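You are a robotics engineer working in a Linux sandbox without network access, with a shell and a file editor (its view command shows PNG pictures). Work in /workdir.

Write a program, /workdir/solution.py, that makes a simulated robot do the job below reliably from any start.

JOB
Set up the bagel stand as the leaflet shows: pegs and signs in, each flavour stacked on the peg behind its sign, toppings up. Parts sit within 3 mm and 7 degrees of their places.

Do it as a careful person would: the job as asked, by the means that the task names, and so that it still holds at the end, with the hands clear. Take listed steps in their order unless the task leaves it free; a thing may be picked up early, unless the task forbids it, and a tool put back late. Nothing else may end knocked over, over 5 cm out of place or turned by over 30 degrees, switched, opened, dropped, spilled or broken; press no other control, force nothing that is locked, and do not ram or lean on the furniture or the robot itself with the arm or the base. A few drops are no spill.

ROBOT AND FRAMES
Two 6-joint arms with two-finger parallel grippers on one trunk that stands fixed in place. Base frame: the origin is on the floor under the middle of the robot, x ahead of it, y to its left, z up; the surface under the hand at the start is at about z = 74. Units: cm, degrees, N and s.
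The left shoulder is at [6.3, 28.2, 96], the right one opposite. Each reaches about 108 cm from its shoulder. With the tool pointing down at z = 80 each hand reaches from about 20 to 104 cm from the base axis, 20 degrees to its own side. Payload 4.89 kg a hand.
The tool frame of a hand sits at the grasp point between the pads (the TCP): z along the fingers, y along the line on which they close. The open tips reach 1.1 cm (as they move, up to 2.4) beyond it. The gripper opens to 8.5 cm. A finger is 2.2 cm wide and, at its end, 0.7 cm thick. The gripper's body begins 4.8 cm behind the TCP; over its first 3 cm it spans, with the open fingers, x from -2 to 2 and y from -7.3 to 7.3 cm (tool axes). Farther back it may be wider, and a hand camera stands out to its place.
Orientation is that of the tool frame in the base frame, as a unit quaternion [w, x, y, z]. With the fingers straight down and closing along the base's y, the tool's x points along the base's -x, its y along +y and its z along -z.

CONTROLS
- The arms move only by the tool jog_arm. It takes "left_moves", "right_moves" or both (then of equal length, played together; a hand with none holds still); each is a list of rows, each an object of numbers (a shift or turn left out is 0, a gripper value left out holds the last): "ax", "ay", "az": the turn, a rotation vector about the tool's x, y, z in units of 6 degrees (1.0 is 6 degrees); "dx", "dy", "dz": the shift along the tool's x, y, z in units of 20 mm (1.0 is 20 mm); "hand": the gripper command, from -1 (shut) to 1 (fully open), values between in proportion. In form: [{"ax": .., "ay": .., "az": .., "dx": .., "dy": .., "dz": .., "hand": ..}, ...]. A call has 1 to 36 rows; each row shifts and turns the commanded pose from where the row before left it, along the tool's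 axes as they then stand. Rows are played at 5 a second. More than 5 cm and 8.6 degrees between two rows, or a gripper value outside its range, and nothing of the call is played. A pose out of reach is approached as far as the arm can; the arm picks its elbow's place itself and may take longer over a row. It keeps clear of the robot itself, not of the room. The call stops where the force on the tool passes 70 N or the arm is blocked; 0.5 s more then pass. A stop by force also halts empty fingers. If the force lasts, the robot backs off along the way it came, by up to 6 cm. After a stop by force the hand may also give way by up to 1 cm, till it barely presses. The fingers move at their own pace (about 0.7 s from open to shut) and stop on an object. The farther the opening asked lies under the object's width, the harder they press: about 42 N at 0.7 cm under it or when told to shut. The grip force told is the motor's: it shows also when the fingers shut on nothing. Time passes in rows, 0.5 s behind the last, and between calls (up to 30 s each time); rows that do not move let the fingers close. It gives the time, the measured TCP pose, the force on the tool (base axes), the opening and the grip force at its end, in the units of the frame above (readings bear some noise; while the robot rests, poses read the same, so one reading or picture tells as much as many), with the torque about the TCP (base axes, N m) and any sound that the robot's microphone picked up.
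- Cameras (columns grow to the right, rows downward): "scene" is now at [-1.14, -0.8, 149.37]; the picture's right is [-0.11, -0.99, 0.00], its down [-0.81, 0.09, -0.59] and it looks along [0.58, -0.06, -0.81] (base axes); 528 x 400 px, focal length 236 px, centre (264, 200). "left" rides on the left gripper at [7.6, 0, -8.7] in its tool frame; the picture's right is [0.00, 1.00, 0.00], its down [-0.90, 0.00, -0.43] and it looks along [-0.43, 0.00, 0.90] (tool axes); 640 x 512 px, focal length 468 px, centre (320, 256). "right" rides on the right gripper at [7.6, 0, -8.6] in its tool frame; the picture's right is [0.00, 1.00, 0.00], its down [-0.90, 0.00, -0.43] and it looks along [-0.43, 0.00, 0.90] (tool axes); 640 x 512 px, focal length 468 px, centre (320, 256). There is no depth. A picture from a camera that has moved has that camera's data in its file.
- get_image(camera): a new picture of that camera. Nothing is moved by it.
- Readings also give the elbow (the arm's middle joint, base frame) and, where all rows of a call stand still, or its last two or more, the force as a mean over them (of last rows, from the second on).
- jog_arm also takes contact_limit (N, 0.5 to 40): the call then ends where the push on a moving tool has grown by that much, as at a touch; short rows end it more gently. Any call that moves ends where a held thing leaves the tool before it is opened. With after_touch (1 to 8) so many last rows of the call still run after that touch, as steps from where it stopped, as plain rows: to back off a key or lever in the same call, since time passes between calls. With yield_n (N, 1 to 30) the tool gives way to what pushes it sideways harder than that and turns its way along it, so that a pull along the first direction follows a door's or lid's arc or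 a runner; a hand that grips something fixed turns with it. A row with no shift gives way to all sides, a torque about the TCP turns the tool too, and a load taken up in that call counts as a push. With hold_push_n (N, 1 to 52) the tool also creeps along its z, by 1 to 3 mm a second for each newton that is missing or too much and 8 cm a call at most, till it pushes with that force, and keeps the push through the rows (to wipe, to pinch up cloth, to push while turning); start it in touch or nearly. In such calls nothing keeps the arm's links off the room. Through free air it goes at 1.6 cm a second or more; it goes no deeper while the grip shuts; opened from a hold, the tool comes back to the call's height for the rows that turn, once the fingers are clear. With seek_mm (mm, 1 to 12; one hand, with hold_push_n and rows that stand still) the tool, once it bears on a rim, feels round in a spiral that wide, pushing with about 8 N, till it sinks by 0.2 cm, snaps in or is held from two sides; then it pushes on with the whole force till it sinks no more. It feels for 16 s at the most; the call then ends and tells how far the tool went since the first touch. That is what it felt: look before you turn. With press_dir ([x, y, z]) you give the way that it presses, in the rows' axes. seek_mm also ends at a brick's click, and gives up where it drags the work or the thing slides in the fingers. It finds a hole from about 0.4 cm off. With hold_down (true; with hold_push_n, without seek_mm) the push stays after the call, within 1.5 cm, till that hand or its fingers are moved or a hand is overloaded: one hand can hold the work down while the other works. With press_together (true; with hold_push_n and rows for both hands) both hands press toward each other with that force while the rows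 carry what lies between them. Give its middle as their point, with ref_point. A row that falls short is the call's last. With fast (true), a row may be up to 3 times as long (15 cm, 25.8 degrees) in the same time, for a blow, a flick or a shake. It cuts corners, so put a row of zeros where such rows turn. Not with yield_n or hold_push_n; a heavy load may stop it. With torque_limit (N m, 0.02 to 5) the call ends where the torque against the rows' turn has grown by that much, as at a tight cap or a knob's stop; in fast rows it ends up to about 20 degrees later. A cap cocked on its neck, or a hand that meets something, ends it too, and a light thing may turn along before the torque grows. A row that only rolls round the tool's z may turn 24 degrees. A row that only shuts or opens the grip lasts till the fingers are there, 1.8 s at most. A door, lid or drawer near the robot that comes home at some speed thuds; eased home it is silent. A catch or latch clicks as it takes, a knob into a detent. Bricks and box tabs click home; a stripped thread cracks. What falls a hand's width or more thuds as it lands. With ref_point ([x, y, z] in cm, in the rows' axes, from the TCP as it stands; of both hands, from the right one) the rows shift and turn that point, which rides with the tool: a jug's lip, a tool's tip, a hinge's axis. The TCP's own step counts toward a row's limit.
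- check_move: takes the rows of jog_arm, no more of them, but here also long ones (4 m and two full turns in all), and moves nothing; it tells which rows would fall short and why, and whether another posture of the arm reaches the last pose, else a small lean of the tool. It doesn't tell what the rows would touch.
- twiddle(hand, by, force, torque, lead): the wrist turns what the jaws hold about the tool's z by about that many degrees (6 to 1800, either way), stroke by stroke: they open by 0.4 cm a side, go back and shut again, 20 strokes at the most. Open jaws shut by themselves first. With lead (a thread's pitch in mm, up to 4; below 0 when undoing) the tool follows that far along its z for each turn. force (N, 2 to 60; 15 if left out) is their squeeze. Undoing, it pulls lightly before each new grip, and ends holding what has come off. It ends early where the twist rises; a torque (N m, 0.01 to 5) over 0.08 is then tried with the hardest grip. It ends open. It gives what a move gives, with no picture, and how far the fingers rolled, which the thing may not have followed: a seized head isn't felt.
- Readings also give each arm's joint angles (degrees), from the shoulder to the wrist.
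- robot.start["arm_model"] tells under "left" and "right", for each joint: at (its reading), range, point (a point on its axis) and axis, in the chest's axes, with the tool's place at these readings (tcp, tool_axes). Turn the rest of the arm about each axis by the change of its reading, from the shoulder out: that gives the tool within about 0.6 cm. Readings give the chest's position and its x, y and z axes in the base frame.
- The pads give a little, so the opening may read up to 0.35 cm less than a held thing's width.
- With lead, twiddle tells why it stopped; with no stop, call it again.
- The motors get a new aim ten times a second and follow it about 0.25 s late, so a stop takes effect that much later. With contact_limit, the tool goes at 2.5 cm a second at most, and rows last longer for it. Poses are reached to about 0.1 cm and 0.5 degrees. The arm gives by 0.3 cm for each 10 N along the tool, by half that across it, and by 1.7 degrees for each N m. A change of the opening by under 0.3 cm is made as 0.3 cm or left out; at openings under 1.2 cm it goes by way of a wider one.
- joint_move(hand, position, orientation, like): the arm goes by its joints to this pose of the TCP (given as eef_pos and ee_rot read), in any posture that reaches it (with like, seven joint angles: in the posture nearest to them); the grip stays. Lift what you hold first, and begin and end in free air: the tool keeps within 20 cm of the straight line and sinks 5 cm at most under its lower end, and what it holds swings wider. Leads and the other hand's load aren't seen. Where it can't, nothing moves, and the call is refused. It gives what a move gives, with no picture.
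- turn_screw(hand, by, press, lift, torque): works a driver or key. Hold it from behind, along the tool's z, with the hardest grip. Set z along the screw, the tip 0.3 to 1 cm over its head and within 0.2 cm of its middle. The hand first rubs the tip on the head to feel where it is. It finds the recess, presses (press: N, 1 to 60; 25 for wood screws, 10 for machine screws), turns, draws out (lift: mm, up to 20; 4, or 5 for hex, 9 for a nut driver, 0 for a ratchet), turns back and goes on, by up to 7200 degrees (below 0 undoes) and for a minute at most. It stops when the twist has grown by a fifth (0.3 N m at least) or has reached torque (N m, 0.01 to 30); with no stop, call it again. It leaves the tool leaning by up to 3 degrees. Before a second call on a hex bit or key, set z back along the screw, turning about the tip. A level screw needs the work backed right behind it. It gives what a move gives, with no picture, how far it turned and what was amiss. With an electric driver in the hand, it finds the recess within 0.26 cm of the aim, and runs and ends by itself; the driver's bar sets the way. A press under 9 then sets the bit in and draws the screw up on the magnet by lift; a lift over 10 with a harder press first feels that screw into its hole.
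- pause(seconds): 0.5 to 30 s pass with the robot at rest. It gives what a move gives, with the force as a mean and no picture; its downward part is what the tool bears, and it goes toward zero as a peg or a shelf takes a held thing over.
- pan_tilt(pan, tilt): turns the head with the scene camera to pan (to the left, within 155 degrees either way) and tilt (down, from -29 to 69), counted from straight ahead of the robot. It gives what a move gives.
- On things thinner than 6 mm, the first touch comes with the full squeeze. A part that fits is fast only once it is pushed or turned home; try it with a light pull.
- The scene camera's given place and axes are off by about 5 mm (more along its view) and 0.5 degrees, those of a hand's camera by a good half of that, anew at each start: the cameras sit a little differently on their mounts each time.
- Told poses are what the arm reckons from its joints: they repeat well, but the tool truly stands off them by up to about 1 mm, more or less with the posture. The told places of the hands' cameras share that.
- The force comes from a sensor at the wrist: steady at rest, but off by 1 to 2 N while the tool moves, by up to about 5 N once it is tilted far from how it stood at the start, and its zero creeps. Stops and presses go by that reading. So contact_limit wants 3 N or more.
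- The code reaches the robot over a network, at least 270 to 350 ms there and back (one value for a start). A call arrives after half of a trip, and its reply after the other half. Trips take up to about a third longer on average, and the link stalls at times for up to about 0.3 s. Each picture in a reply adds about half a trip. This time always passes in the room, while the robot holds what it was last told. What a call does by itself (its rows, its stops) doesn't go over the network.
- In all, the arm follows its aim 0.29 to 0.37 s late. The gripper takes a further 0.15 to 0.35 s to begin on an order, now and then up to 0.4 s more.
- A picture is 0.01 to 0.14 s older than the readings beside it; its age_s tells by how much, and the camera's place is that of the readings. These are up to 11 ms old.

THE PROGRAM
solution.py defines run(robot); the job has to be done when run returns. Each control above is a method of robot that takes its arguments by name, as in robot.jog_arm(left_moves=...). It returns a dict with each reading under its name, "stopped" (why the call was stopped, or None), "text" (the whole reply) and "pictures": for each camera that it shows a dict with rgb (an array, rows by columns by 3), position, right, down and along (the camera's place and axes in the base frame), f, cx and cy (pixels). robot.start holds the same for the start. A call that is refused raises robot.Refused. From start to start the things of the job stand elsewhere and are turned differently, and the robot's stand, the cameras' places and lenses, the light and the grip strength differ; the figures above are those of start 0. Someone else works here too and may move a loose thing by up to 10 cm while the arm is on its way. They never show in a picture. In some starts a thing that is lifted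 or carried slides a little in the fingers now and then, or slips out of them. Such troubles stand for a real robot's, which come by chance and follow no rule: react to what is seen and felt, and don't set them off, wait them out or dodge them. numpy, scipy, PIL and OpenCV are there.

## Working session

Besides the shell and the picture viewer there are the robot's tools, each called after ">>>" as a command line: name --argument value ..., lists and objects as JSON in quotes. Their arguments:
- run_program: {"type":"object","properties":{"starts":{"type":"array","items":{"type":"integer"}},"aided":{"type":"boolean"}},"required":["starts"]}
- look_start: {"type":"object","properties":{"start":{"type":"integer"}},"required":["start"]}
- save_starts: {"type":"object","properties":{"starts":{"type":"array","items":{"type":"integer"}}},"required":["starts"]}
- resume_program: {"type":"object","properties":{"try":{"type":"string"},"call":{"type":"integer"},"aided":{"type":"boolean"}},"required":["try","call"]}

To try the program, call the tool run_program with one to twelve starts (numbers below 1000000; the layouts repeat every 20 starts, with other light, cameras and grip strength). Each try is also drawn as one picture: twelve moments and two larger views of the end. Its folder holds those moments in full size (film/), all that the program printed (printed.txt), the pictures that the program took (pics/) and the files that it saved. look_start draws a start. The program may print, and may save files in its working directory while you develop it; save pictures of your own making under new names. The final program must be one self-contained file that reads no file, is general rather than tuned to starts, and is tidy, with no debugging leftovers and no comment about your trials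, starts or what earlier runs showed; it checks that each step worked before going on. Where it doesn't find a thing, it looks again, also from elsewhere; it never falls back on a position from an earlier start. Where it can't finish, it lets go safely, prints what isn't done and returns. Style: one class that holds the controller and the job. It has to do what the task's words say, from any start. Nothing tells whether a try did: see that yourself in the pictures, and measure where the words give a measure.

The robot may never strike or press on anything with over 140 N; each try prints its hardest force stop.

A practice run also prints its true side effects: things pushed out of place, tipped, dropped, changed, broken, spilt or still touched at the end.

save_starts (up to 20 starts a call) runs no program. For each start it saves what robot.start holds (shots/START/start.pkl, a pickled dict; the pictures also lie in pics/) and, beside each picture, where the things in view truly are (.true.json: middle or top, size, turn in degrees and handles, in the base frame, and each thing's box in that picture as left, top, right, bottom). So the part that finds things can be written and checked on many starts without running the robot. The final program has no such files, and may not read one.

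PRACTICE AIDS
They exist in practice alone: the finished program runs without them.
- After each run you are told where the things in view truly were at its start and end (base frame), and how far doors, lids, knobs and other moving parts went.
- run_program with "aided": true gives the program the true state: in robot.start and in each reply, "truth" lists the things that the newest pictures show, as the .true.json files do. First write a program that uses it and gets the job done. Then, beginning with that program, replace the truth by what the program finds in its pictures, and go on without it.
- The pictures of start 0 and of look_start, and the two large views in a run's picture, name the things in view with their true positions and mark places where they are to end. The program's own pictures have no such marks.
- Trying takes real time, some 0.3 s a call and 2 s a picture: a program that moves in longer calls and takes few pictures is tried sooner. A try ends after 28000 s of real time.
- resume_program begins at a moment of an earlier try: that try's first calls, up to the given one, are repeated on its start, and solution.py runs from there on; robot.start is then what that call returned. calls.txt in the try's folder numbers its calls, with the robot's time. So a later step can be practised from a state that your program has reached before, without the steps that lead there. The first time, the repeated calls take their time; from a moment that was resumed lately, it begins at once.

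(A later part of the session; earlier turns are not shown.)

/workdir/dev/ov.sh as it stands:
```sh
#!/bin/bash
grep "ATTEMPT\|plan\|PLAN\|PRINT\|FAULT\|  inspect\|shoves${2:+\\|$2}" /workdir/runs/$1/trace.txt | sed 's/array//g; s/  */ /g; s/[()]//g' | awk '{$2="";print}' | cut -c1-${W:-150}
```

```bash
cd /workdir; cat src/f_job.py; cat dev/hook.py
```

```text
    # ------------------------------------------------------------------ handling

    def approach(self, plan):
        """Brings the open fingers round a part, looking on the way; false if it has been moved."""
        hand, part = plan.hand, plan.part
        standoff, planned = HANDLING[part.form].standoff, part.pose[0]
        for back in (standoff + 6, standoff, 0):
            goal = self.backed(self.chain(part.pose, self.invert(plan.hold)), back)
            if back > standoff:
                self.travel(hand, goal, opening=plan.opening)
            elif back:
                self.move(hand, goal, step=2.0)
            elif self.move(hand, goal, step=0.5, contact_limit=5) and self.miss(hand, goal)[0] > 0.4:
                self.move(hand, self.backed(goal, standoff + 4), step=2.0)
                self.things = self.others(part)
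                raise RuntimeError('the fingers met something on their way to the %s' % part.kind)
            view = self.look(hand)
            if self.shown(part, view) < 0.25:
                continue
            spin = 2.0 * (part.form == 'sign' or abs(part.pose[1][2, 2]) < 0.5)
            rating, pose = self.match(part, [view], (0.4, 0.4, 0, 0, 0, spin), least=0.3)
            slack = 1.0 if back else 0.5
            there = rating > (0.55 if part.form == 'bagel' else 0.3)
            if there:
                part.pose = pose
            if not there or np.linalg.norm(pose[0] - planned) > slack:
                self.move(hand, self.backed(goal, standoff + 6 - back), step=2.0)
                if not there:
                    self.things = self.others(part)
                return False
            planned = pose[0]
            if part.form == 'bagel' and back:
                before = part.pose[1], len(self.things)
                if back > standoff:
                    self.note_bagels(view)
                else:
                    self.find_top(part, [view])
                if part.pose[1] is not before[0] or len(self.things) > before[1]:
                    return False
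        return True

    def take(self, plan):
        """Closes the fingers on a part and lifts it clear. On a bagel they close only till they
        touch, a little more if it stayed behind last time; as they cannot make small steps, they
        open again before each try."""
        hand, part = plan.hand, plan.part
        if part.form == 'bagel':
            for opening in np.arange(5.45, 4.75, -0.08):
                self.grip(hand, opening)
                if self.squeeze(hand) > 0.55 + 0.7 * min(self.misses, 2) or opening < 4.85:
                    break
                self.grip(hand, opening + 0.45)
        else:
            self.grip(hand, 0.0 if part.form == 'peg' else plan.width - 0.55)
        self.things = self.others(part)
        part.hold = self.chain(self.invert(self.pose(hand)), part.pose)
        part.hold[0][1] = plan.hold[0][1]
        part.support = None
        self.arms[hand].load = part
        if self.holding(hand):
            self.move(hand, self.raised(self.arms[hand].aim, 2.6), step=0.8)
        if not self.holding(hand):
            self.misses += 1
            raise RuntimeError('the %s did not come along' % part.kind)
        self.misses = 0

    def check_hold(self, hand, view, disturbed):
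        """Measures how far the carried part has slid in the fingers and, if it was disturbed, how
        it has turned."""
        part, tool = self.arms[hand].load, self.pose(hand)
        sideways = tool[1][:, 1] * [1, 1, 0] / np.hypot(*tool[1][:2, 1])
        frame = np.transpose([np.cross(sideways, Z), sideways, Z])
        play, pivot = (0.3, 4.0) if disturbed else (0.06, 0.3)
        rating, pose = self.match(part, [view], (play, 0.05, 0.6, 0.3, pivot, 0.3), frame, least=0.3)
        if rating > 0.4:
            part.pose, part.hold = pose, self.chain(self.invert(tool), pose)
        elif not self.holding(hand):
            raise RuntimeError('the %s slipped out' % part.kind)

    def insert(self, plan):
        """Carries the part to its seat and lowers it in; false if it would not go in. A peg that
        meets the rim feels for its socket; a sign is tried again a little before and behind."""
        hand, part, seat = plan.hand, plan.part, plan.seat
        mouth = BASE_TOP if seat.peg_top is None else seat.peg_top
        height = mouth + 0.9 + part.size[2] / 2 - seat.position[2]

        def hover(aside=0 * Y):
            position, rotation = self.chain(self.seat_pose(seat, plan.turn), self.invert(part.hold))
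            return position + height * Z + aside, rotation

        def gap():
            return part.pose[0][2] - self.seat_pose(seat)[0][2]

        self.travel(hand, hover(), corners=self.detour(part, seat))
        for attempt, offset in enumerate((0, 0.2, -0.2, 0, 0.35, -0.35) if part.form == 'sign' else (0, 0, 0, 0)):
            view = self.look(hand)
            if not self.check_base(view):
                self.refind_base(hand)
                self.travel(hand, hover())
                view = self.look(hand)
            self.check_hold(hand, view, attempt > 1 and not offset)
            aside = offset * self.base.pose[1][:, 1]
            self.settle(hand, hover(aside))
            position, rotation = self.tool_at(seat, plan.turn, part.hold)
            goal = position + aside, rotation
            if part.form == 'bagel':
                self.move(hand, goal, step=0.5, contact_limit=5)
                if gap() < height - 2.4:
                    if self.miss(hand, goal)[0] > 0.1:
                        self.move(hand, goal, step=0.5, contact_limit=4)
                    return True
            else:
                self.move(hand, self.raised(goal, -0.1), step=0.3, contact_limit=16 if part.form == 'peg' else 10)
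                if gap() > 0.8 and (part.form == 'peg' or attempt == 3) and self.holding(hand):
                    down = self.pose(hand)[1].T @ -Z
                    self.jog(hand, [{'dz': 0.0} for _ in range(3)], hold_push_n=8, seek_mm=4, press_dir=down.tolist())
                    self.arms[hand].aim = self.pose(hand)
                if gap() < 0.8:
                    return True
            self.move(hand, self.raised(self.pose(hand), height - gap()), step=1.0)
            if not self.holding(hand):
                raise RuntimeError('the %s slipped out' % part.kind)
            self.settle(hand, hover())
        return False

    def let_go(self, hand, opening):
        """Opens the fingers and draws the hand back."""
        self.arms[hand].load = None
        self.grip(hand, opening)
        start = self.arms[hand].aim
        self.move(hand, self.backed(start, 2), step=1.0)
        self.move(hand, self.backed(start, 8))

    def lay_down(self, hand, goal=None):
        """Sets the carried part down on the table, at a free spot if no pose is given."""
        part = self.arms[hand].load
        opening = self.reply[hand + '_grip_width'] + HANDLING[part.form].spare
        if goal is None:
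            goals = [option[1] for option in self.restings(part, part.hold, self.free_spot(part), opening)]
            goal = goals[self.effort(hand, goals, opening, self.things).argmin()]
        self.travel(hand, self.raised(goal, 2))
        self.move(hand, goal, step=0.5, contact_limit=5)
        self.let_go(hand, opening)

    def shove(self, part):
        """Pushes a part that the fingers cannot get round to where there is more room."""
        for hand, way in self.shoves(part)[:8]:
            self.use(hand)
            if self.reachable(hand, [self.backed(way[0], 6)] + way):
                self.travel(hand, self.backed(way[0], 6), opening=0.0)
                self.settle(hand, self.backed(way[0], 2.5))
                self.things = self.others(part)
                self.move(hand, *way, step=0.3, contact_limit=6)
                self.move(hand, self.backed(self.pose(hand), 8), step=2.0)
                return
        raise LookupError('the fingers cannot get at it')

    def accept(self, seat, part):
        """Counts a seat as filled if a part sits in it, the right way up."""
        offset, turn = self.chain(self.invert(self.seat_pose(seat)), part.pose)
        upright = abs(turn[2, 2]) if part.form == 'peg' else turn[2, 2]
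        if np.hypot(*offset[:2]) < seat.slack and abs(offset[2]) < 0.5 and upright > 0.99:
            part.pose, part.support, part.placed = self.seat_pose(seat), self.base, True
            self.things, seat.part, seat.slack = self.others(part) + [part], part, 0.4
        return seat.part is not None

    def occupant(self, seat, views):
        """The part that some pictures show in a seat or nearly so, if any."""
        part = self.thing(seat.kind, self.seat_pose(seat))
        part.support = self.base
        play = 0.3 if part.form == 'bagel' else 0.2
        rating, part.pose = self.match(part, views, (play, play, 0.25, 2.0, 2.0, 1.0), least=0.35)
        return part if rating > 0.65 and part.pose[0][2] > self.seat_pose(seat)[0][2] - 0.5 else None

    def front_views(self, hand, position, distance):
        """Pictures of a place on the base from the front, to either side; the side farther from
        the camera comes first."""
        front = self.angles(self.turn((90 - self.bearing(hand, position)) * Z) @ self.base.pose[1])[2]
        now = self.split(hand, self.arms[hand].aim)[6] - self.bearing(hand, position)
        swings = np.clip((front + np.array([-35, 35]) + 180) % 360 - 180, -140, 140)
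        for swing in sorted(swings, key=lambda swing: np.cos(np.radians(swing - now))):
            view = self.view(hand, position, distance, swing, 38)
            if not self.check_base(view):
                self.refind_base(hand)
            yield view

    def verify(self, seat, hand=None):
        """Looks from two places whether there is a part in a seat, beginning where a hand is. One
        that is not well in its place is noted as loose, to be put in anew."""
        position, part = self.seat_pose(seat)[0], None
        views = [self.look(hand)] if hand else []
        for view in self.front_views(hand or self.hand_for(position), position, 26):
            views.append(view)
            if len(views) > 1:
                part = self.occupant(seat, views[-2:]) or part
            if part and self.accept(seat, part):
                return True
        if part:
            seat.slack = min(seat.slack + 0.04, 0.4)
            self.things.insert(0, part)
        return part is not None

    # ------------------------------------------------------------------ the job

    @staticmethod
    def seats():
        """The places on the base, in the leaflet's order. A bagel has much play on its peg, so it
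        is held to a closer limit than what sits in a hole."""
        def seat(kind, position, under=None, peg_top=None):
            return Record(kind=kind, position=np.array(position), under=under, peg_top=peg_top, part=None,
                          slack=0.22 if under else 0.4)

        pegs, bagels, signs = [], [], []
        for column, (peg, flavour, count) in enumerate(COLUMNS):
            x, foot, length = (column - 1) * PITCH, BASE_TOP - HOLE_DEPTH, KINDS[peg][1][2]
            pegs.append(seat(peg, (x, SOCKET_Y, foot + length / 2)))
            for layer in range(count):
                bagels.append(seat(flavour + ' bagel', (x, SOCKET_Y, BASE_TOP + 1 + 2 * layer),
                                   (bagels if layer else pegs)[-1], foot + length))
            signs.append(seat(flavour + ' sign', (x, SLOT_Y, foot + 2.3)))
        return pegs + bagels + signs

    def recover(self, seat, part):
        """After a part has been lost: is it in its seat, back in the rack, or elsewhere?"""
        near = part.pose[0]
        if np.linalg.norm((near - self.seat_pose(seat)[0])[:2]) < 5 and self.verify(seat):
            return
        for rack in self.loose('rack'):
            if part.form != 'bagel' and self.distance(rack, np.r_[near[:2], TABLE + 1]) < 10:
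                self.note_fixtures([self.overview(*rack.pose[0][:2])])
                self.note_rack(rack)
                known = sum(thing.kind == part.kind for thing in self.things)
                if known >= sum(other.kind == part.kind for other in self.seats()):
                    return
        self.search(part.kind, near)

    def locate(self, kind):
        """The loose parts of a kind, or just the one that is badly seated; if none is known, it
        looks in the rack and then all over."""
        if not self.loose(kind) and KINDS[kind][0] != 'bagel':
            for rack in self.loose('rack'):
                self.note_rack(rack)
        if not self.loose(kind) and not self.search(kind, None):
            raise LookupError('it was not found')
        return [part for part in self.loose(kind) if part.support is self.base] or self.loose(kind)

    def attempt(self, seat):
        """One go at filling a seat. It may end with the part only moved to a better place."""
        parts = self.locate(seat.kind)
        if self.accept(seat, parts[0]):
            return
        plan = self.choose(parts, seat)
        part = plan.part if plan else parts[0]
        try:
            if plan is None:
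                self.shove(part)
            elif self.approach(plan):
                self.take(plan)
                if plan.seat and self.insert(plan):
                    self.let_go(plan.hand, plan.opening)
                    if self.verify(seat, plan.hand):
                        return
                else:
                    self.lay_down(plan.hand, None if plan.seat else plan.goal)
                    if self.inspect(part.kind, part.pose[0]):
                        return
        except (RuntimeError, self.robot.Refused) as trouble:
            print('%s: %s' % (seat.kind, trouble))
            self.free_hands()
        if all(thing is not part for thing in self.things):
            self.recover(seat, part)

    def free_hands(self):
        """Sets down what a hand still holds, and lifts the hand clear."""
        for hand, arm in self.arms.items():
            if arm.load and self.holding(hand):
                try:
                    self.lay_down(hand)
                except RuntimeError as trouble:
                    print(trouble)
            if arm.load:
                self.let_go(hand, min(8.5, arm.load.size[0] + 1.5))

    def fill(self, seat):
        for _ in range(9):
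            try:
                self.attempt(seat)
            except LookupError as trouble:
                return print('%s: %s' % (seat.kind, trouble))
            except (RuntimeError, self.robot.Refused) as trouble:
                print('%s: %s' % (seat.kind, trouble))
            if seat.part:
                return

    def review(self, seats):
        """Looks once more at the signs and at the top of each stack, and forgets what is not there."""
        middle = self.base.pose[0] + 4 * Z
        views = list(self.front_views(self.hand_for(middle), middle, 34))
        for seat in [seat for seat in seats if seat.part and not any(top.under is seat and top.part for top in seats)]:
            self.things, seat.part = self.others(seat.part), None
            part = self.occupant(seat, views)
            if not (part and self.accept(seat, part)):
                self.verify(seat)

    def work(self):
        seats = self.seats()
        try:
            self.survey()
            for _ in range(2):
                for seat in seats:
                    if not seat.part and (seat.under is None or seat.under.part):
                        self.fill(seat)
                self.review(seats)
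                if all(seat.part for seat in seats):
                    break
        except (RuntimeError, self.robot.Refused) as trouble:
            print(trouble)
            self.free_hands()
        for hand in SIDES:
            try:
                self.park(hand)
            except (RuntimeError, self.robot.Refused) as trouble:
                print(trouble)
        missing = [seat.kind for seat in seats if not seat.part]
        print('Not in place: ' + ', '.join(missing) if missing else 'The bagel stand is set up.')


def run(robot):
    BagelStand(robot).work()


# ======================= development harness (not part of the final program)
import pickle, copy, sys, time, traceback
np.set_printoptions(suppress=True, linewidth=200, precision=2)
FAULT = {}; ONLY = None; DROP = {}; POWER = 1.3
#FAULTS#
class Rec:
    def __init__(s, robot):
        s.r = robot; s.start = robot.start; s.Refused = robot.Refused; s.n = 0; s.clock = robot.start['clock']; s.f = open('trace.txt', 'w'); s.truth = None; s.pics = 0
    def say(s, *a):
        print('%4d %6.1f' % (s.n, s.clock), *a, file=s.f, flush=True)
    def __getattr__(s, name):
        def call(**kw):
            s.n += 1
            try: r = getattr(s.r, name)(**kw)
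            except s.Refused as e:
                s.say('  REFUSED', name, e); raise
            s.clock = r.get('clock', s.clock)
            if name == 'get_image': s.truth = r.get('truth'); s.pics += 1; s.pic = {k: v for k, v in r['pictures'][kw['camera']].items() if k != 'rgb'}
            if name == 'check_move' and 'fall short' in r['text']: s.say('  unreachable', r['text'][:200])
            if name == 'jog_arm':
                h = 'left' if 'left_moves' in kw else 'right'
                s.say('    jog', h[0], len(kw[h + '_moves']), np.array(r[h + '_eef_pos']), 'w', r[h + '_grip_width'], r[h + '_finger_force'], 'F', np.array(r[h + '_ft_force']),
                      {k: v for k, v in kw.items() if 'moves' not in k} or '', r['stopped'] or '', r.get('sound') or r.get('sounds') or '')
            return r
        return call
def stack():
    f = sys._getframe(2); o = []
    while f:
        if f.f_code.co_name in BagelStand.__dict__ and f.f_code.co_qualname.startswith('BagelStand'): o.append(f.f_code.co_name)
        f = f.f_back
    return '<'.join(o[:3])
class Dev(BagelStand):
    def __init__(s, robot):
        s.log = []; s.counts = {}; s.dice = np.random.default_rng(int(time.time() * 1000) % 99991); super().__init__(robot)
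    def look(s, hand):
        v = super().look(hand); v.i = len(s.log); v.truth = s.robot.truth
        s.log.append(dict(h=hand, tag=stack(), n=s.robot.n, k=s.robot.pics, pic=s.robot.pic, truth=v.truth,
                          last={k: x for k, x in s.reply.items() if k not in ('pictures', 'truth', 'arm_model')},
                          state=copy.deepcopy((s.arms, s.things, s.base))))
        s.robot.say('  look', v.i, hand, stack()); return v
    def err(s, kind, pose, truth):
        c = [t for t in truth or [] if t['name'].endswith(kind)]
        if not c: return ''
        t = min(c, key=lambda t: np.linalg.norm(pose[0] - t['centre']))
        return 'err %s tilt %s' % (pose[0] - t['centre'], t.get('tilt'))
    def match(s, thing, views, *a, **k):
        r, p = super().match(thing, views, *a, **k); w = stack()
        if not w.startswith('note_'):
            s.robot.say('    match', thing.kind, w.split('<')[0], '%.2f' % r, 'moved', p[0] - thing.pose[0], s.angles(p[1] @ thing.pose[1].T).round(1), s.err(thing.kind, p, views[-1].truth))
        return r, p
    def find_top(s, part, views):
        c, side = s.surface(part, s.facing(part, views)); d = np.nan_to_num(s.speckle(c)); before = part.pose[1]
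        super().find_top(part, views)
        s.robot.say('    top', part.kind, 'p93 %.3f' % np.percentile(d, 93), 'seen %.2f' % np.isfinite(c).mean(), 'halves %.0f %.0f' % (d[:len(d) // 2].sum(), d[len(d) // 2:].sum()), 'z', part.pose[1][:, 2], 'FLIPPED' * (before is not part.pose[1]))
    def survey(s):
        super().survey()
        for h, a in s.arms.items(): s.robot.say('arm', h, a.offset, a.camera_shift, s.angles(a.camera_turn), a.white)
        T = [t for e in s.log for t in e['truth'] or []]
        for t in s.things: s.robot.say('thing', t.kind, t.pose[0], '%.1f' % s.angles(t.pose[1])[2], s.err(t.kind, t.pose, T))
        if len(s.things) != 21: print('survey found', len(s.things))
    def attempt(s, seat):
        s.robot.say('ATTEMPT', seat.kind, seat.position); s.seat = seat; s.counts['attempts'] = s.counts.get('attempts', 0) + 1
        super().attempt(seat)
    def shoves(s, part):
        o = super().shoves(part)
        s.robot.say('  shoves', part.kind, len(o), *([o[0][0], s.split(o[0][0], o[0][1][0]), o[0][1][-1][0]] if o else [])); return o
    def choose(s, parts, seat):
        p = super().choose(parts, seat)
        if p is None: return s.robot.say('  NO PLAN')
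        s.robot.say('  plan', p.hand, '%.2f' % p.cost, 'seat' if p.seat else 'ASIDE', s.split(p.hand, p.pick), s.split(p.hand, p.goal)); return p
    def inspect(s, kind, position):
        p = super().inspect(kind, position)
        s.robot.say('  inspect', kind, position, '->', p and (p.pose[0], p.pose[1][2], s.err(kind, p.pose, s.robot.truth))); return p
    def detect(s, kind, views, hidden=(), tumbled=False, near=None):
        f = super().detect(kind, views, hidden, tumbled, near)
        if tumbled or 'bagel' not in kind: s.robot.say('    detect', kind, [v.i for v in views], *['%.2f %s' % (r, p[0].round(1)) for r, p in f[:3]])
        return f
    def seats(s):
        return [x for x in super().seats() if ONLY is None or ONLY(x)]
    def travel(s, hand, goal, opening=None, corners=()):
        load = s.arms[hand].load
        if load and stack().startswith('insert') and not getattr(s.seat, 'dropped', False):
            s.seat.dropped = True
            if s.dice.random() < DROP.get(load.form, 0):
                rows = s.rows(hand, s.route(hand, goal, s.body(s.reply[hand + '_grip_width'], load), corners), 4.0, 7.5, 2)[:34]
                k = int(len(rows) * s.dice.random() ** POWER); rows = rows[:k + 3]; rows[max(0, len(rows) - 4)]['hand'] = min(1, (load.size[0] + 1.5) / 4.25 - 1)
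                s.jog(hand, rows); s.arms[hand].aim = s.pose(hand); s.robot.say('  FAULT drop at row', k, load.pose[0]); s.counts['drops'] = s.counts.get('drops', 0) + 1
                s.robot.pause(seconds=1)
                raise RuntimeError('the %s was dropped on purpose' % load.kind)
        return super().travel(hand, goal, opening, corners)
    def insert(s, plan):
        part = s.arms[plan.hand].load; n = s.counts[part.kind] = s.counts.get(part.kind, 0) + 1
        if (part.kind, n) in FAULT:
            x, y, z, roll = FAULT[part.kind, n]; h = plan.hand
            p = s.chain(s.base.pose, (np.array([x, y, 0.]), np.eye(3)))[0]; p[2] = z
            R = s.pose(h)[1]; R = R @ s.turn(roll * Y)
            s.travel(h, (p - R @ part.hold[0], R)); s.robot.say('  FAULT drop'); s.grip(h, 8.5); s.robot.pause(seconds=1)
            part.pose = s.chain(s.pose(h), part.hold)
            raise RuntimeError('the %s was dropped on purpose' % part.kind)
        return super().insert(plan)
def run(robot):
    r = Rec(robot); s = Dev(r); t = time.process_time()
    global print
    import builtins
    def print(*a, **k):
        if 'on purpose' not in str(a): builtins.print(*a, **k)
        if 'file' not in k: r.say('PRINT', *a)
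    try: s.work()
    except Exception: print(traceback.format_exc())
    finally:
        pickle.dump(s.log, open('log.pkl', 'wb'))
        print('clock %.0f cpu %.0f calls %d pics %d attempts %d drops %d' % (r.clock, time.process_time() - t, r.n, r.pics, s.counts.get('attempts', 0), s.counts.get('drops', 0)))
```

```bash
cd /workdir; ls runs | tail -8; head -80 runs/030_start8/trace.txt | cut -c1-190; cat dev/rp.py; cat dev/u19.py
```

```text
028_start3
028_start6
028_start9
029_start0
029_start13
029_start6
030_start1
030_start8
   1    3.3     jog r 12 [ 41.92 -49.99 105.96] w 8.53 0.1 F [0.  0.  0.2]   
   2    5.7     jog l 7 [ 47.37  27.97 118.97] w 8.53 0.1 F [ 0.9  0.  -0.7]   
   3    5.7   look 0 left view<overview<overviews
   3    5.7     detect base [0] 0.91 [54.6  1.5 75.3] 0.63 [59.9  1.2 75.3] 0.59 [47.  -5.4 75.3]
   3    5.7     match base find_base 0.95 moved [ 0.06  0.07 -0.  ] [-0.   0.  -0.1] err [-0.14 -0.35 -0.  ] tilt 0
   3    5.7     match base find_base 0.26 moved [ 1.09 -1.62  0.  ] [-0.  -0.  -0.1] err [ 0.88 -2.04 -0.  ] tilt 0
   4    9.4     jog l 10 [ 47.36  -0.03 119.01] w 8.53 0.0 F [ 0.1 -0.2 -0.7]   
   5    9.4   look 1 left view<overview<overviews
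   6   14.0     jog l 16 [ 41.92  50.   105.88] w 8.53 0.1 F [ 0.6  0.  -0.7]   
   7   17.0     jog r 10 [ 47.43 -28.01 118.92] w 8.53 0.0 F [-0.3 -0.4 -0.3]   
   8   17.0   look 2 right view<overview<overviews
   8   17.0     detect rack [0] 0.57 [83.2 -0.4 74.9] 0.44 [93.5  6.9 74.9] 0.40 [87.5 14.  74.9]
   8   17.0     detect rack [1] 0.65 [81.8 -0.5 74.9] 0.55 [90.6 -8.5 74.9] 0.55 [96.8  1.3 74.9]
   8   17.0     detect rack [2] 0.60 [82.2  0.2 74.9] 0.52 [85.9 -0.6 74.9] 0.49 [73.2 -4.5 74.9]
   8   17.0     detect tray [0] 0.51 [72.8 25.9 74.6] 0.30 [69.1 20.9 74.6] 0.26 [66.  24.9 74.6]
   8   17.0     detect tray [1] 0.69 [ 62.6 -29.   74.6] 0.58 [ 60.1 -34.9  74.6] 0.47 [ 70.8 -30.6  74.6]
   8   17.0     detect tray [2] 0.71 [ 62.8 -28.1  74.6] 0.41 [ 65.8 -35.2  74.6] 0.37 [ 56.6 -30.7  74.6]
   8   17.0     detect leaflet [0] 0.53 [27.1 41.3 76. ] 0.48 [14.4 55.6 76. ] 0.47 [26.9 79.1 76. ]
   8   17.0     detect leaflet [1] 0.50 [ 75.1 -32.3  76. ] 0.48 [ 68.7 -18.5  76. ] 0.48 [ 81.2 -33.2  76. ]
   8   17.0     detect leaflet [2] 0.30 [ 69.1 -43.3  76. ] 0.29 [ 68.3 -60.3  76. ] 0.28 [ 71.3 -59.6  76. ]
   9   22.8     jog r 12 [ 55.33   1.96 103.5 ] w 8.53 0.0 F [-0.4  0.2  0.3]   
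  10   22.8   look 3 right view<calibrate_arm<survey
  11   26.8     jog r 13 [51.57  3.94 92.2 ] w 8.53 0.2 F [0.4 0.2 0.3]   
  12   26.8   look 4 right view<calibrate_arm<survey
  13   30.8     jog r 13 [47.52 -2.8  90.41] w 8.53 0.1 F [0.4 0.8 0.4]   
  14   30.8   look 5 right view<calibrate_arm<survey
  15   34.9     jog r 13 [55.4  -2.32 92.24] w 8.53 0.0 F [-0.2  0.2  0.1]   
  16   34.9   look 6 right view<calibrate_arm<survey
  17   38.9     jog r 13 [57.33  3.16 90.39] w 8.53 0.0 F [-0.6 -0.3  0.5]   
  18   38.9   look 7 right view<calibrate_arm<survey
  19   44.0     jog r 18 [ 42.01 -50.   106.06] w 8.53 0.1 F [-0.2 -0.2  0. ]   
  20   49.1     jog l 16 [ 55.57   1.53 103.44] w 8.53 0.0 F [ 0.3  0.3 -0.4]   
  21   49.1   look 8 left view<calibrate_arm<survey
  22   54.0     jog l 13 [55.44  5.61 92.16] w 8.53 0.1 F [ 0.1  0.1 -0.4]   
  23   54.0   look 9 left view<calibrate_arm<survey
  24   58.0     jog l 13 [47.54  5.71 90.4 ] w 8.53 0.0 F [ 0.3  0.6 -0.8]   
  25   58.0   look 10 left view<calibrate_arm<survey
  26   62.1     jog l 13 [51.93 -0.77 92.17] w 8.53 0.0 F [ 0.2  1.1 -0.8]   
  27   62.1   look 11 left view<calibrate_arm<survey
  28   66.1     jog l 13 [57.59  0.27 90.45] w 8.53 0.0 F [ 1.   0.  -0.9]   
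  29   66.1   look 12 left view<calibrate_arm<survey
  29   66.1     detect rack [0] 0.69 [82.2  0.1 74.9] 0.65 [92.6  6.9 74.9] 0.35 [92.  17.  74.9]
  29   66.1     detect rack [1] 0.88 [82.1 -0.3 74.9] 0.71 [89.6 11.4 74.9] 0.67 [91.6  2.1 74.9]
  29   66.1     detect rack [2] 0.66 [81.8  0.  74.9] 0.45 [ 92.2 -13.9  74.9] 0.43 [71.8 -6.7 74.9]
  29   66.1     detect tray [0] 0.89 [73.  26.2 74.6] 0.50 [80.1 27.3 74.6] 0.48 [69.2 21.2 74.6]
  29   66.1     detect tray [1] 0.80 [ 62.7 -28.8  74.6] 0.71 [73.1 26.2 74.6] 0.68 [ 60.2 -34.6  74.6]
  29   66.1     detect tray [2] 0.74 [ 62.7 -28.1  74.6] 0.43 [ 65.6 -35.1  74.6] 0.43 [ 67.7 -30.9  74.6]
  29   66.1     detect leaflet [0] 0.56 [26.1 41.9 76. ] 0.55 [14.  51.2 76. ] 0.54 [33.4 69.4 76. ]
  29   66.1     detect leaflet [1] 0.58 [ 68.7 -17.8  76. ] 0.57 [ 70.1 -21.   76. ] 0.53 [ 89.2 -12.6  76. ]
  29   66.1     detect leaflet [2] 0.58 [ 33.4 -56.3  76. ] 0.57 [ 33.4 -53.   76. ] 0.56 [ 33.4 -49.9  76. ]
  30   72.4     jog l 9 [74.98  7.24 97.21] w 8.53 0.1 F [ 0.1  0.  -0.7]   
  31   72.4   look 13 left view<note_rack<survey
  32   75.5     jog l 8 [74.8   1.21 98.5 ] w 8.53 0.0 F [ 0.   0.5 -0.8]   
  33   75.5   look 14 left view<note_rack<survey
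  34   78.5     jog l 8 [71.57 -4.9  96.47] w 8.53 0.0 F [ 0.2  0.3 -0.8]   
  35   78.5   look 15 left view<note_rack<survey
  35   78.5     match flax sign racked 0.00 moved [0. 0. 0.] [0. 0. 0.] err [ 3.28 17.4   0.  ] tilt 0
  35   78.5     match sesame sign racked 1.00 moved [0.2 0.2 0. ] [0.  0.  0.2] err [ 0.08 -0.1   0.  ] tilt 0
  35   78.5     match beetroot sign racked 0.00 moved [0. 0. 0.] [0. 0. 0.] err [1.58 8.6  0.  ] tilt 0
  35   78.5     match flax sign racked 0.04 moved [0.29 0.07 0.  ] [-0.   0.  -0.1] err [1.91 8.63 0.  ] tilt 0
  35   78.5     match sesame sign racked 0.00 moved [ 0.02 -0.02  0.  ] [ 0.  0. -0.] err [-1.76 -9.17  0.  ] tilt 0
  35   78.5     match beetroot sign racked 1.00 moved [ 0.05  0.19 -0.  ] [-0.  -0.  -0.1] err [-0.03 -0.05 -0.  ] tilt 0
  35   78.5     match flax sign racked 0.89 moved [0.03 0.18 0.  ] [-0.   0.  -0.1] err [-0.01 -0.11  0.  ] tilt 0
  35   78.5     match sesame sign racked 0.00 moved [-0.28  0.05 -0.  ] [-0. -0. -0.] err [ -3.72 -17.94  -0.  ] tilt 0
  35   78.5     match beetroot sign racked 0.00 moved [0. 0. 0.] [0. 0. 0.] err [-1.74 -9.09  0.  ] tilt 0
  35   78.5     match long peg racked 0.63 moved [ 0.19  0.08 -0.  ] [-0. -0. -0.] err [ 3.5  17.47  0.  ] tilt 0
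  35   78.5     match long peg racked 0.49 moved [0.72 0.06 0.  ] [-1.8  0.6 -0. ] err [ 2.92 17.65 -0.13] tilt 0
  35   78.5     match long peg racked 0.30 moved [ 0.31 -0.58  0.  ] [ 1.4 -0.4  0. ] err [ 2.98 17.74 -0.13] tilt 0
  35   78.5     match long peg racked 0.32 moved [ 0.24 -0.54  0.  ] [ 0.9  1.1 -0. ] err [ 3.75 17.96 -0.13] tilt 0
  35   78.5     match long peg racked 0.41 moved [-0.19 -0.21  0.  ] [-0.5  0.4  0. ] err [ 4.05 17.82 -0.13] tilt 0
  35   78.5     match long peg racked 0.30 moved [-0.27  0.21  0.  ] [0.1 0.4 0. ] err [ 4.14 17.39 -0.13] tilt 0
  35   78.5     match long peg racked 0.03 moved [0.06 0.11 0.  ] [ 0.2 -0.2 -0. ] err [ 4.   16.58 -0.13] tilt 0
  35   78.5     match long peg racked 0.03 moved [-0.03 -0.01 -0.  ] [0.2 0.2 0. ] err [ 3.07 16.28 -0.13] tilt 0
  35   78.5     match long peg racked 0.31 moved [ 0.02  0.17 -0.  ] [ 1.6 -0.8  0. ] err [ 2.4  16.93 -0.13] tilt 0
  35   78.5     match short peg racked 0.84 moved [0.19 0.09 0.  ] [-0. -0. -0.] err [ 0.1  -0.22  0.  ] tilt 0
  35   78.5     match short peg racked 0.62 moved [ 0.89 -0.04  0.  ] [ 0.1  3.  -0. ] err [-0.09 -0.18 -0.1 ] tilt 0
  35   78.5     match short peg racked 0.55 moved [ 0.47 -0.61  0.  ] [5.5 0.9 0.1] err [-0.13 -0.18 -0.1 ] tilt 0
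  35   78.5     match short peg racked 0.47 moved [ 0.16 -0.61 -0.  ] [ 2.8  1.8 -0.1] err [ 0.23 -0.04 -0.1 ] tilt 0
  35   78.5     match short peg racked 0.51 moved [-0.23 -0.22  0.  ] [-0.2 -0.5  0. ] err [ 0.42 -0.02 -0.1 ] tilt 0
  35   78.5     match short peg racked 0.39 moved [-0.31  0.23  0.  ] [-0.1 -0.7 -0. ] err [ 0.49 -0.25 -0.1 ] tilt 0
from vt import *
import glob,copy
from PIL import Image
class Run:
    def __init__(s,name):
        s.d=f'/workdir/runs/{name}'; s.name=name; s.log=pickle.load(open(s.d+'/log.pkl','rb'))
        s.files=sorted((f for f in glob.glob(s.d+'/pics/*.png') if not os.path.basename(f).startswith('000_')),key=lambda f:int(os.path.basename(f).split('_')[0]))
        s.start=s.log[0]['last']; s.S=BagelStand(s)
    def get_image(s,camera): return {'pictures':{camera:s.pic}}
    def V(s,i,state=None):
        e=s.log[i]; s.pic=dict(e['pic'],rgb=np.array(Image.open(s.files[e['k']-1]).convert('RGB'))); S=s.S; S.reply=e['last']
        if state is not False: S.arms,S.things,S.base=copy.deepcopy(s.log[i if state is None else state]['state'])
        v=S.look(e['h']); v.rgb=s.pic['rgb']; v.truth=e['truth']; v.i=i; return v
    def tagged(s,tag): return [i for i,e in enumerate(s.log) if e['tag'].startswith(tag)]
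def runs(*pats): return [Run(os.path.basename(d)) for p in pats for d in sorted(glob.glob(f'/workdir/runs/{p}*')) if os.path.exists(d+'/trace.txt')]
def true(v,kind,p):
    c=[t for t in v.truth or [] if t['name'].endswith(kind)]
    return min(c,key=lambda t:np.linalg.norm(p-t['centre'])) if c else None
if __name__=='__main__':
    ims=[]
    for a in sys.argv[2:]:
        r,idx=a.split(':'); R=Run(r)
        for i in map(int,idx.split(',')):
            v=R.V(i); S=R.S; it=[(t.kind,t.pose) for t in S.parts()]
            for h,a in S.arms.items():
                if a.load: it.append((a.load.kind,S.chain(S.pose(h),a.load.hold)))
            ims.append(draw(S,v,it if os.environ.get('D','1')=='1' else []))
    sheet(ims,float(sys.argv[1]))
# racked() on the views of logged inspects and note_racks
from u17 import *
def show(R,V):
    S=R.S; rack=S.loose('rack')[0]; S.things=[t for t in S.things if t.form not in('peg','sign') or t.placed]
    rack.pose=S.match(rack,V,(1,1,0,0,0,3))[1]; T=[t for v in V for t in v.truth or []]; o=[]; t0=time.time()
    for form in ('sign','peg'):
      for col in (-1,0,1):
        op=sorted([S.racked(rack,k,col,V) for k in KINDS if KINDS[k][0]==form],key=lambda p:-p[0])
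        if form=='sign': op=[p for p in op if p[0]>0 and S.looks_right(p[1],V)]+[(0,None)]*2
        r,t=op[0]
        if r<.3: continue
        if r>.6: S.things.append(t)
        c=[u for u in T if u['name'].endswith(t.kind)]; u=min(c,key=lambda u:np.linalg.norm(t.pose[0]-u['centre'])) if c else None
        e=np.linalg.norm(t.pose[0]-u['centre']) if u else 9; tl=np.degrees(np.arccos(min(1,t.pose[1][2,2])))
        o.append(f"{t.kind[:2]}{form[0]} {r:.2f}"+(f"/{op[1][0]:.2f}" if form=='peg' else '')+(f" [e{e:.1f} t{tl:.0f}/{u and u['tilt']}]" if e>.3 or tl>1 or u['tilt']>1 else ''))
    print(R.name,V[0].i,' '.join(o),'%.0fs'%(time.time()-t0))
if __name__=='__main__':
  for R,idx,kind,p in inspects(*sys.argv[1:]):
    V=[R.V(i) for i in idx]
    if R.S.distance(R.S.loose('rack')[0],p)<5: show(R,V)
  for R in runs(*sys.argv[1:]):
    I=R.tagged('view<note_rack'); n=2 if int(R.name[:3])<28 else 3
    for k in range(0,len(I),n): show(R,[R.V(i) for i in I[k:k+n]])
```

```bash
cd /workdir; grep "thing\|arm " runs/030_start8/trace.txt | head -30 | cut -c1-150; W=150 dev/ov.sh 030_start8 | head -120; cd dev; D=0 python3 rp.py 0.7 030_start8:0,1,2,14
```

```text
  35   78.5 arm left [-0.05 -0.08  0.07] [ 0.02  0.09 -0.14] [-0.04  0.32 -0.04] [ 0.14 -0.04  0.  ]
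  35   78.5 arm right [-0.   -0.   -0.06] [-0.04  0.09  0.37] [0.3  0.07 0.21] [ 0.05 -0.04  0.  ]
  35   78.5 thing base [54.84  1.79 75.3 ] 177.1 err [ 0.04 -0.11  0.  ] tilt 0
  35   78.5 thing rack [82.18 -0.17 74.9 ] -100.6 
  35   78.5 thing tray [72.99 26.17 74.6 ] -171.1 
  35   78.5 thing tray [ 62.67 -28.79  74.6 ] -158.1 
  35   78.5 thing flax bagel [67.95 29.35 75.4 ] -134.2 err [-0.05 -0.15  0.  ] tilt 0
  35   78.5 thing flax bagel [82.13 23.45 75.4 ] 175.0 err [ 0.03 -0.25  0.  ] tilt 0
  35   78.5 thing sesame bagel [64.77 20.99 75.4 ] 131.4 err [-0.13 -0.01  0.  ] tilt 0
  35   78.5 thing sesame bagel [76.47 30.79 75.4 ] 31.5 err [-0.03 -0.11  0.  ] tilt 0
  35   78.5 thing beetroot bagel [73.46 22.27 75.4 ] -174.0 err [-0.04 -0.23  0.  ] tilt 0
  35   78.5 thing sesame bagel [ 61.2  -24.77  75.4 ] 111.7 err [-0.1  -0.07  0.  ] tilt 0
  35   78.5 thing sesame bagel [ 60.05 -33.74  75.4 ] 93.9 err [-0.15 -0.24  0.  ] tilt 0
  35   78.5 thing beetroot bagel [ 53.08 -27.95  75.4 ] -32.6 err [-0.12 -0.15  0.  ] tilt 0
  35   78.5 thing beetroot bagel [ 68.16 -30.64  75.4 ] -72.8 err [14.96 -2.84  0.  ] tilt 0
  35   78.5 thing flax bagel [ 69.33 -21.3   75.4 ] -128.9 err [0.03 0.   0.  ] tilt 0
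  35   78.5 thing sesame sign [81.78  9.3  76.9 ] -100.5 err [ 0.08 -0.1   0.  ] tilt 0
  35   78.5 thing beetroot sign [79.97  0.45 76.9 ] -100.7 err [-0.03 -0.05 -0.  ] tilt 0
  35   78.5 thing flax sign [78.29 -8.41 76.9 ] -100.7 err [-0.01 -0.11  0.  ] tilt 0
  35   78.5 thing short peg [86.1   8.38 79.2 ] -100.6 err [ 0.1  -0.22  0.  ] tilt 0
  35   78.5 thing short peg [84.33 -0.42 79.2 ] -100.6 err [ 0.03 -0.12 -0.  ] tilt 0
  35   78.5 thing long peg [82.57 -9.2  80.2 ] -100.6 err [-0.03 -0.1  -0.  ] tilt 0
 973 2161.7     jog r 5 [ 47.93 -13.39  76.19] w 5.65 0.2 F [0.6 1.9 0.4]  stopped in row 5 (right hand): the held thing left the tool; the commanded 
1803 3800.8 PRINT short peg: the fingers met something on their way to the short peg
1882 3932.1     jog l 5 [80.42  8.67 78.31] w 0.0 29.2 F [ 1.5 -1.8 -0.5]  stopped in row 2 (left hand): the held thing left the tool; the commanded p
2247 4732.9     jog l 5 [81.44 10.72 78.03] w 0.0 29.8 F [-0.2 -0.9  0.7]  stopped in row 5 (left hand): the held thing left the tool; the commanded p
35  PRINT survey found 20
35  ATTEMPT short peg [-8.8 2. 4.3]
36  plan left 1.99 seat [ 86.1 8.38 81.74 0. 0. -0. -25.64] [ 63.53 -0.66 82.14 0. 0. -0. -22.89]
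45  FAULT drop at row 17 [63.53 -0.65 81.96]
65  inspect short peg [ 75.88 -10.31 79.34] -> None
72  inspect short peg [82.34 -0.86 78.3 ] -> None
79  inspect short peg [76.28 1.02 81.42] -> None
89  inspect short peg [85.18 7.61 78.79] -> None
97  inspect short peg [63.53 -0.65 76. ] -> None
106  inspect short peg [78.97 12.37 78.24] -> None
113  inspect short peg [78.33 7.85 78.06] -> None
120  inspect short peg [91.06 -0.97 74.63] -> None
134  inspect short peg [30.61 -0.24 80.33] -> None
145  inspect short peg [ 31.94 -18.5 79.79] -> None
155  inspect short peg [45.19 -2.13 79.69] -> None
163  inspect short peg [ 30.46 -34.03 80.11] -> None
175  inspect short peg [87.19 11.3 76.35] -> None
183  inspect short peg [77.05 -6.45 77.85] -> None
189  inspect short peg [100.33 -5.83 77.85] -> None
189  ATTEMPT short peg [-8.8 2. 4.3]
190  plan right 2.70 seat [84.29 -0.44 81.74 -0. 0. 0. 19.72] [63.49 -0.68 82.14 -0. -0. 0. 16.95]
208  ATTEMPT long peg [0. 2. 5.3]
209  plan right 1.29 seat [82.59 -9.22 83.74 -0. 0. 0. 19.72] [54.71 -0.18 84.14 -0. -0. 0. 17.11]
227  ATTEMPT short peg [8.8 2. 4.3]
243  inspect short peg [78.41 12.85 79.2 ] -> None
250  inspect short peg [82.47 12.65 78.24] -> [80.33, 6.49, 75.14], [ 0.63, -0.77, -0.01], 'err [16.73 6.99 -4.46] tilt 0'
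250  NO PLAN
250  shoves short peg 3 left [ 79.85 13.31 77.44 -4.73 -24.55 0. -10.92] [77.77 8.62 77.44]
270  inspect short peg [86.07 8.81 76.88] -> None
276  inspect short peg [102.09 -17.58 78.71] -> None
283  inspect short peg [ 75.01 -10.98 79.83] -> None
291  inspect short peg [78.52 2.99 77.71] -> None
298  inspect short peg [101.06 -6.26 77.22] -> None
305  inspect short peg [80.3 10.15 78.22] -> None
316  inspect short peg [82.33 0.37 77.17] -> None
323  inspect short peg [82.69 6.16 79.97] -> None
333  inspect short peg [80.14 -9.73 77.34] -> None
344  inspect short peg [29.78 0.12 79.37] -> None
355  inspect short peg [ 30.32 -17.03 78.95] -> None
365  inspect short peg [45.75 -1.05 78.28] -> None
372  inspect short peg [ 31.94 -35.61 77.44] -> None
385  inspect short peg [78.66 -5.5 78.32] -> None
387  ATTEMPT short peg [8.8 2. 4.3]
403  inspect short peg [78.81 9.38 77.92] -> None
410  inspect short peg [82.46 12.61 77.95] -> None
420  inspect short peg [ 75.73 -10.46 77.98] -> None
428  inspect short peg [83.36 6.27 79.19] -> None
435  inspect short peg [81.2 -1.58 80.04] -> None
443  inspect short peg [80.21 -9.19 77.37] -> None
456  inspect short peg [30.71 0.52 82.62] -> None
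467  inspect short peg [ 31.94 -18.65 79.19] -> None
477  inspect short peg [46.03 -0.5 77.39] -> None
487  inspect short peg [76.29 1.38 81.99] -> None
496  inspect short peg [86.97 10.01 76.46] -> None
503  inspect short peg [100.69 -6.28 77.31] -> [100.26, -6.41, 77.76], [ 0.29, -0.69, 0.66], 'err [36.66 -5.91 -1.84] tilt 0'
504  plan right 4.14 seat [ 98.63 -7.48 79.41 10.06 -37.8 0. 72.14] [ 45.91 0.2 82.15 -14.12 5.07 0. 70.23]
514  inspect short peg [101.36 -16.97 80.57] -> None
518  inspect short peg [108.1 -16.52 77.69] -> None
523  inspect short peg [99.52 -5.67 79.09] -> None
528  inspect short peg [132.11 9.96 74.53] -> None
537  inspect short peg [77.97 13.72 80.19] -> None
544  inspect short peg [79.03 9.84 77.78] -> None
554  inspect short peg [ 76.58 -10.78 78.54] -> None
562  inspect short peg [83.57 8.73 79.63] -> None
570  inspect short peg [80.64 -8.25 77.21] -> None
577  inspect short peg [82.98 -1.69 77.77] -> None
590  inspect short peg [30.91 -0.06 81.56] -> None
601  inspect short peg [ 30.26 -17.07 78.79] -> None
611  inspect short peg [ 30.3 -34.06 78.32] -> None
621  inspect short peg [76.87 0.03 80.41] -> None
626  ATTEMPT short peg [8.8 2. 4.3]
642  inspect short peg [76.64 12.8 81.5 ] -> None
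649  inspect short peg [78.61 9.31 78.09] -> None
656  inspect short peg [82.78 12.34 76.7 ] -> None
666  inspect short peg [78.97 -8.03 79.3 ] -> None
674  inspect short peg [85.56 6.55 76.6 ] -> None
681  inspect short peg [80.95 -0.46 78.41] -> None
689  inspect short peg [ 75.14 -10.55 78.81] -> None
698  inspect short peg [ 78.43 -13.31 77.82] -> None
709  inspect short peg [30.53 0.2 81. ] -> None
722  inspect short peg [46.06 -0.35 77.27] -> None
730  inspect short peg [ 31.17 -34.87 77.29] -> None
743  inspect short peg [97.24 -7.08 81.37] -> None
750  inspect short peg [ 82.6 -10.27 77.5 ] -> None
750  PRINT short peg: it was not found
750  ATTEMPT flax bagel [-8.8 2. 2.3]
752  plan left 4.11 seat [ 68.15 29.65 76.86 -29.76 20.26 0. 55.76] [ 63.75 -0.36 79.06 -26.38 24.5 0. 47.12]
765  FAULT drop at row 16 [63.51 -0.69 86.92]
786  inspect flax bagel [63.34 5.19 79.16] -> [63.6, 5.3, 77.6], [ 0., -0., 1.], 'err [ 0. -0.1 0. ] tilt 0'
786  ATTEMPT flax bagel [-8.8 2. 2.3]
787  plan left 3.57 seat [63.96 5.33 79.06 -2.75 35.89 0. 4.38] [63.82 -0.6 79.06 -4.33 35.74 0. 6.9 ]
818  ATTEMPT flax bagel [-8.8 2. 4.3]
819  plan left 2.31 seat [ 81.97 23.56 76.77 6.88 9.83 -0. -35. ] [ 63.34 -0.56 80.97 6.56 10.05 -0. -33.14]
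840  ATTEMPT flax bagel [-8.8 2. 6.3]
841  plan left 6.20 seat [ 69.27 -21.26 76.86 -11.6 -21.01 0. -28.91] [ 63.44 -0.63 83.06 -13.13 -20.09 0. -33.16]
852  FAULT drop at row 17 [63.49 -0.65 86.09]
872  inspect flax bagel [ 62.82 -11.13 74.91] -> [ 62.88, -11.1 , 75. ], [-0., 0., -1.], 'err [-0.02 -0.1 0. ] tilt 180'
872  ATTEMPT flax bagel [-8.8 2. 6.3]
873  plan left 8.51 ASIDE [ 62.88 -11.1 76.18 0. 0. -0. -8.17] [ 47.02 -15.02 76.33 0. -0. 0. 0. ]
899  inspect flax bagel [ 47. -15.03 75.18] -> [ 47.09, -15. , 75. ], [ 0., -0., -1.], 'err [-0.01 -0.1 0. ] tilt 180'
899  ATTEMPT flax bagel [-8.8 2. 6.3]
901  plan left 9.08 ASIDE [ 47.09 -15. 76.18 0. 0. -0. -15.57] [ 47.02 -13.52 76.33 0. -0. 0. 0. ]
927  inspect flax bagel [ 47.07 -13.47 75.15] -> [ 47.05, -13.45, 75. ], [ 0., 0., -1.], 'err [-0.05 -0.05 0. ] tilt 180'
927  ATTEMPT flax bagel [-8.8 2. 6.3]
929  plan left 9.01 ASIDE [ 47.05 -13.45 76.18 0. 0. -0. -41.65] [ 47.02 -13.52 76.33 0. -0. 0. 0. ]
961  inspect flax bagel [ 47.07 -13.54 75.23] -> [ 47.05, -13.51, 75. ], [ 0., 0., -1.], 'err [-0.05 -0.11 0. ] tilt 180'
961  ATTEMPT flax bagel [-8.8 2. 6.3]
962  plan right 9.02 ASIDE [ 47.95 -13.32 76.17 -11.97 58.79 0. 11.51] [ 45.77 -14.3 77.38 -27.5 -47.63 0. -30. ]
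992  inspect flax bagel [ 46.99 -15.04 77.05] -> [ 45. , -14.11, 75. ], [-0., -0., 1.], 'err [-0. -0.11 0. ] tilt 0'
992  ATTEMPT flax bagel [-8.8 2. 6.3]
994  plan left 1.70 seat [ 45. -14.11 76.18 -0. 0. 0. -36.91] [ 63.49 -0.67 82.78 -0. -0. 0. -33.03]
1026  ATTEMPT sesame bagel [0. 2. 2.3]
1027  plan left 3.50 seat [ 65.05 20.77 76.86 22.48 28.12 -0. -38.63] [ 55.03 -0.33 79.06 14.14 33.11 -0. -23.13]
1058  ATTEMPT sesame bagel [0. 2. 4.3]
1059  plan left 3.58 seat [ 76.75 30.56 76.86 22.39 28.19 -0. -38.45] [ 55.01 -0.43 81.06 19.65 30.16 -0. -33.08]
1082  FAULT drop at row 21 [54.85 -0.29 88.13]
1103  inspect sesame bagel [55.02 5.28 79.66] -> [55.27, 5.43, 77.6 ], [-0., -0., -1.], 'err [-0.03 -0.07 -0. ] tilt 180'
1103  ATTEMPT sesame bagel [0. 2. 4.3]
1104  plan left 8.45 ASIDE [ 55.27 5.43 78.78 0. 0. -0. -60.34] [ 50.02 17.98 76.33 0. -0. 0. -60. ]
1127  inspect sesame bagel [50.02 17.9 75.08] -> [50.04, 17.94, 75. ], [ 0., 0., -1.], 'err [ 0.04 -0.06 0. ] tilt 180'
```

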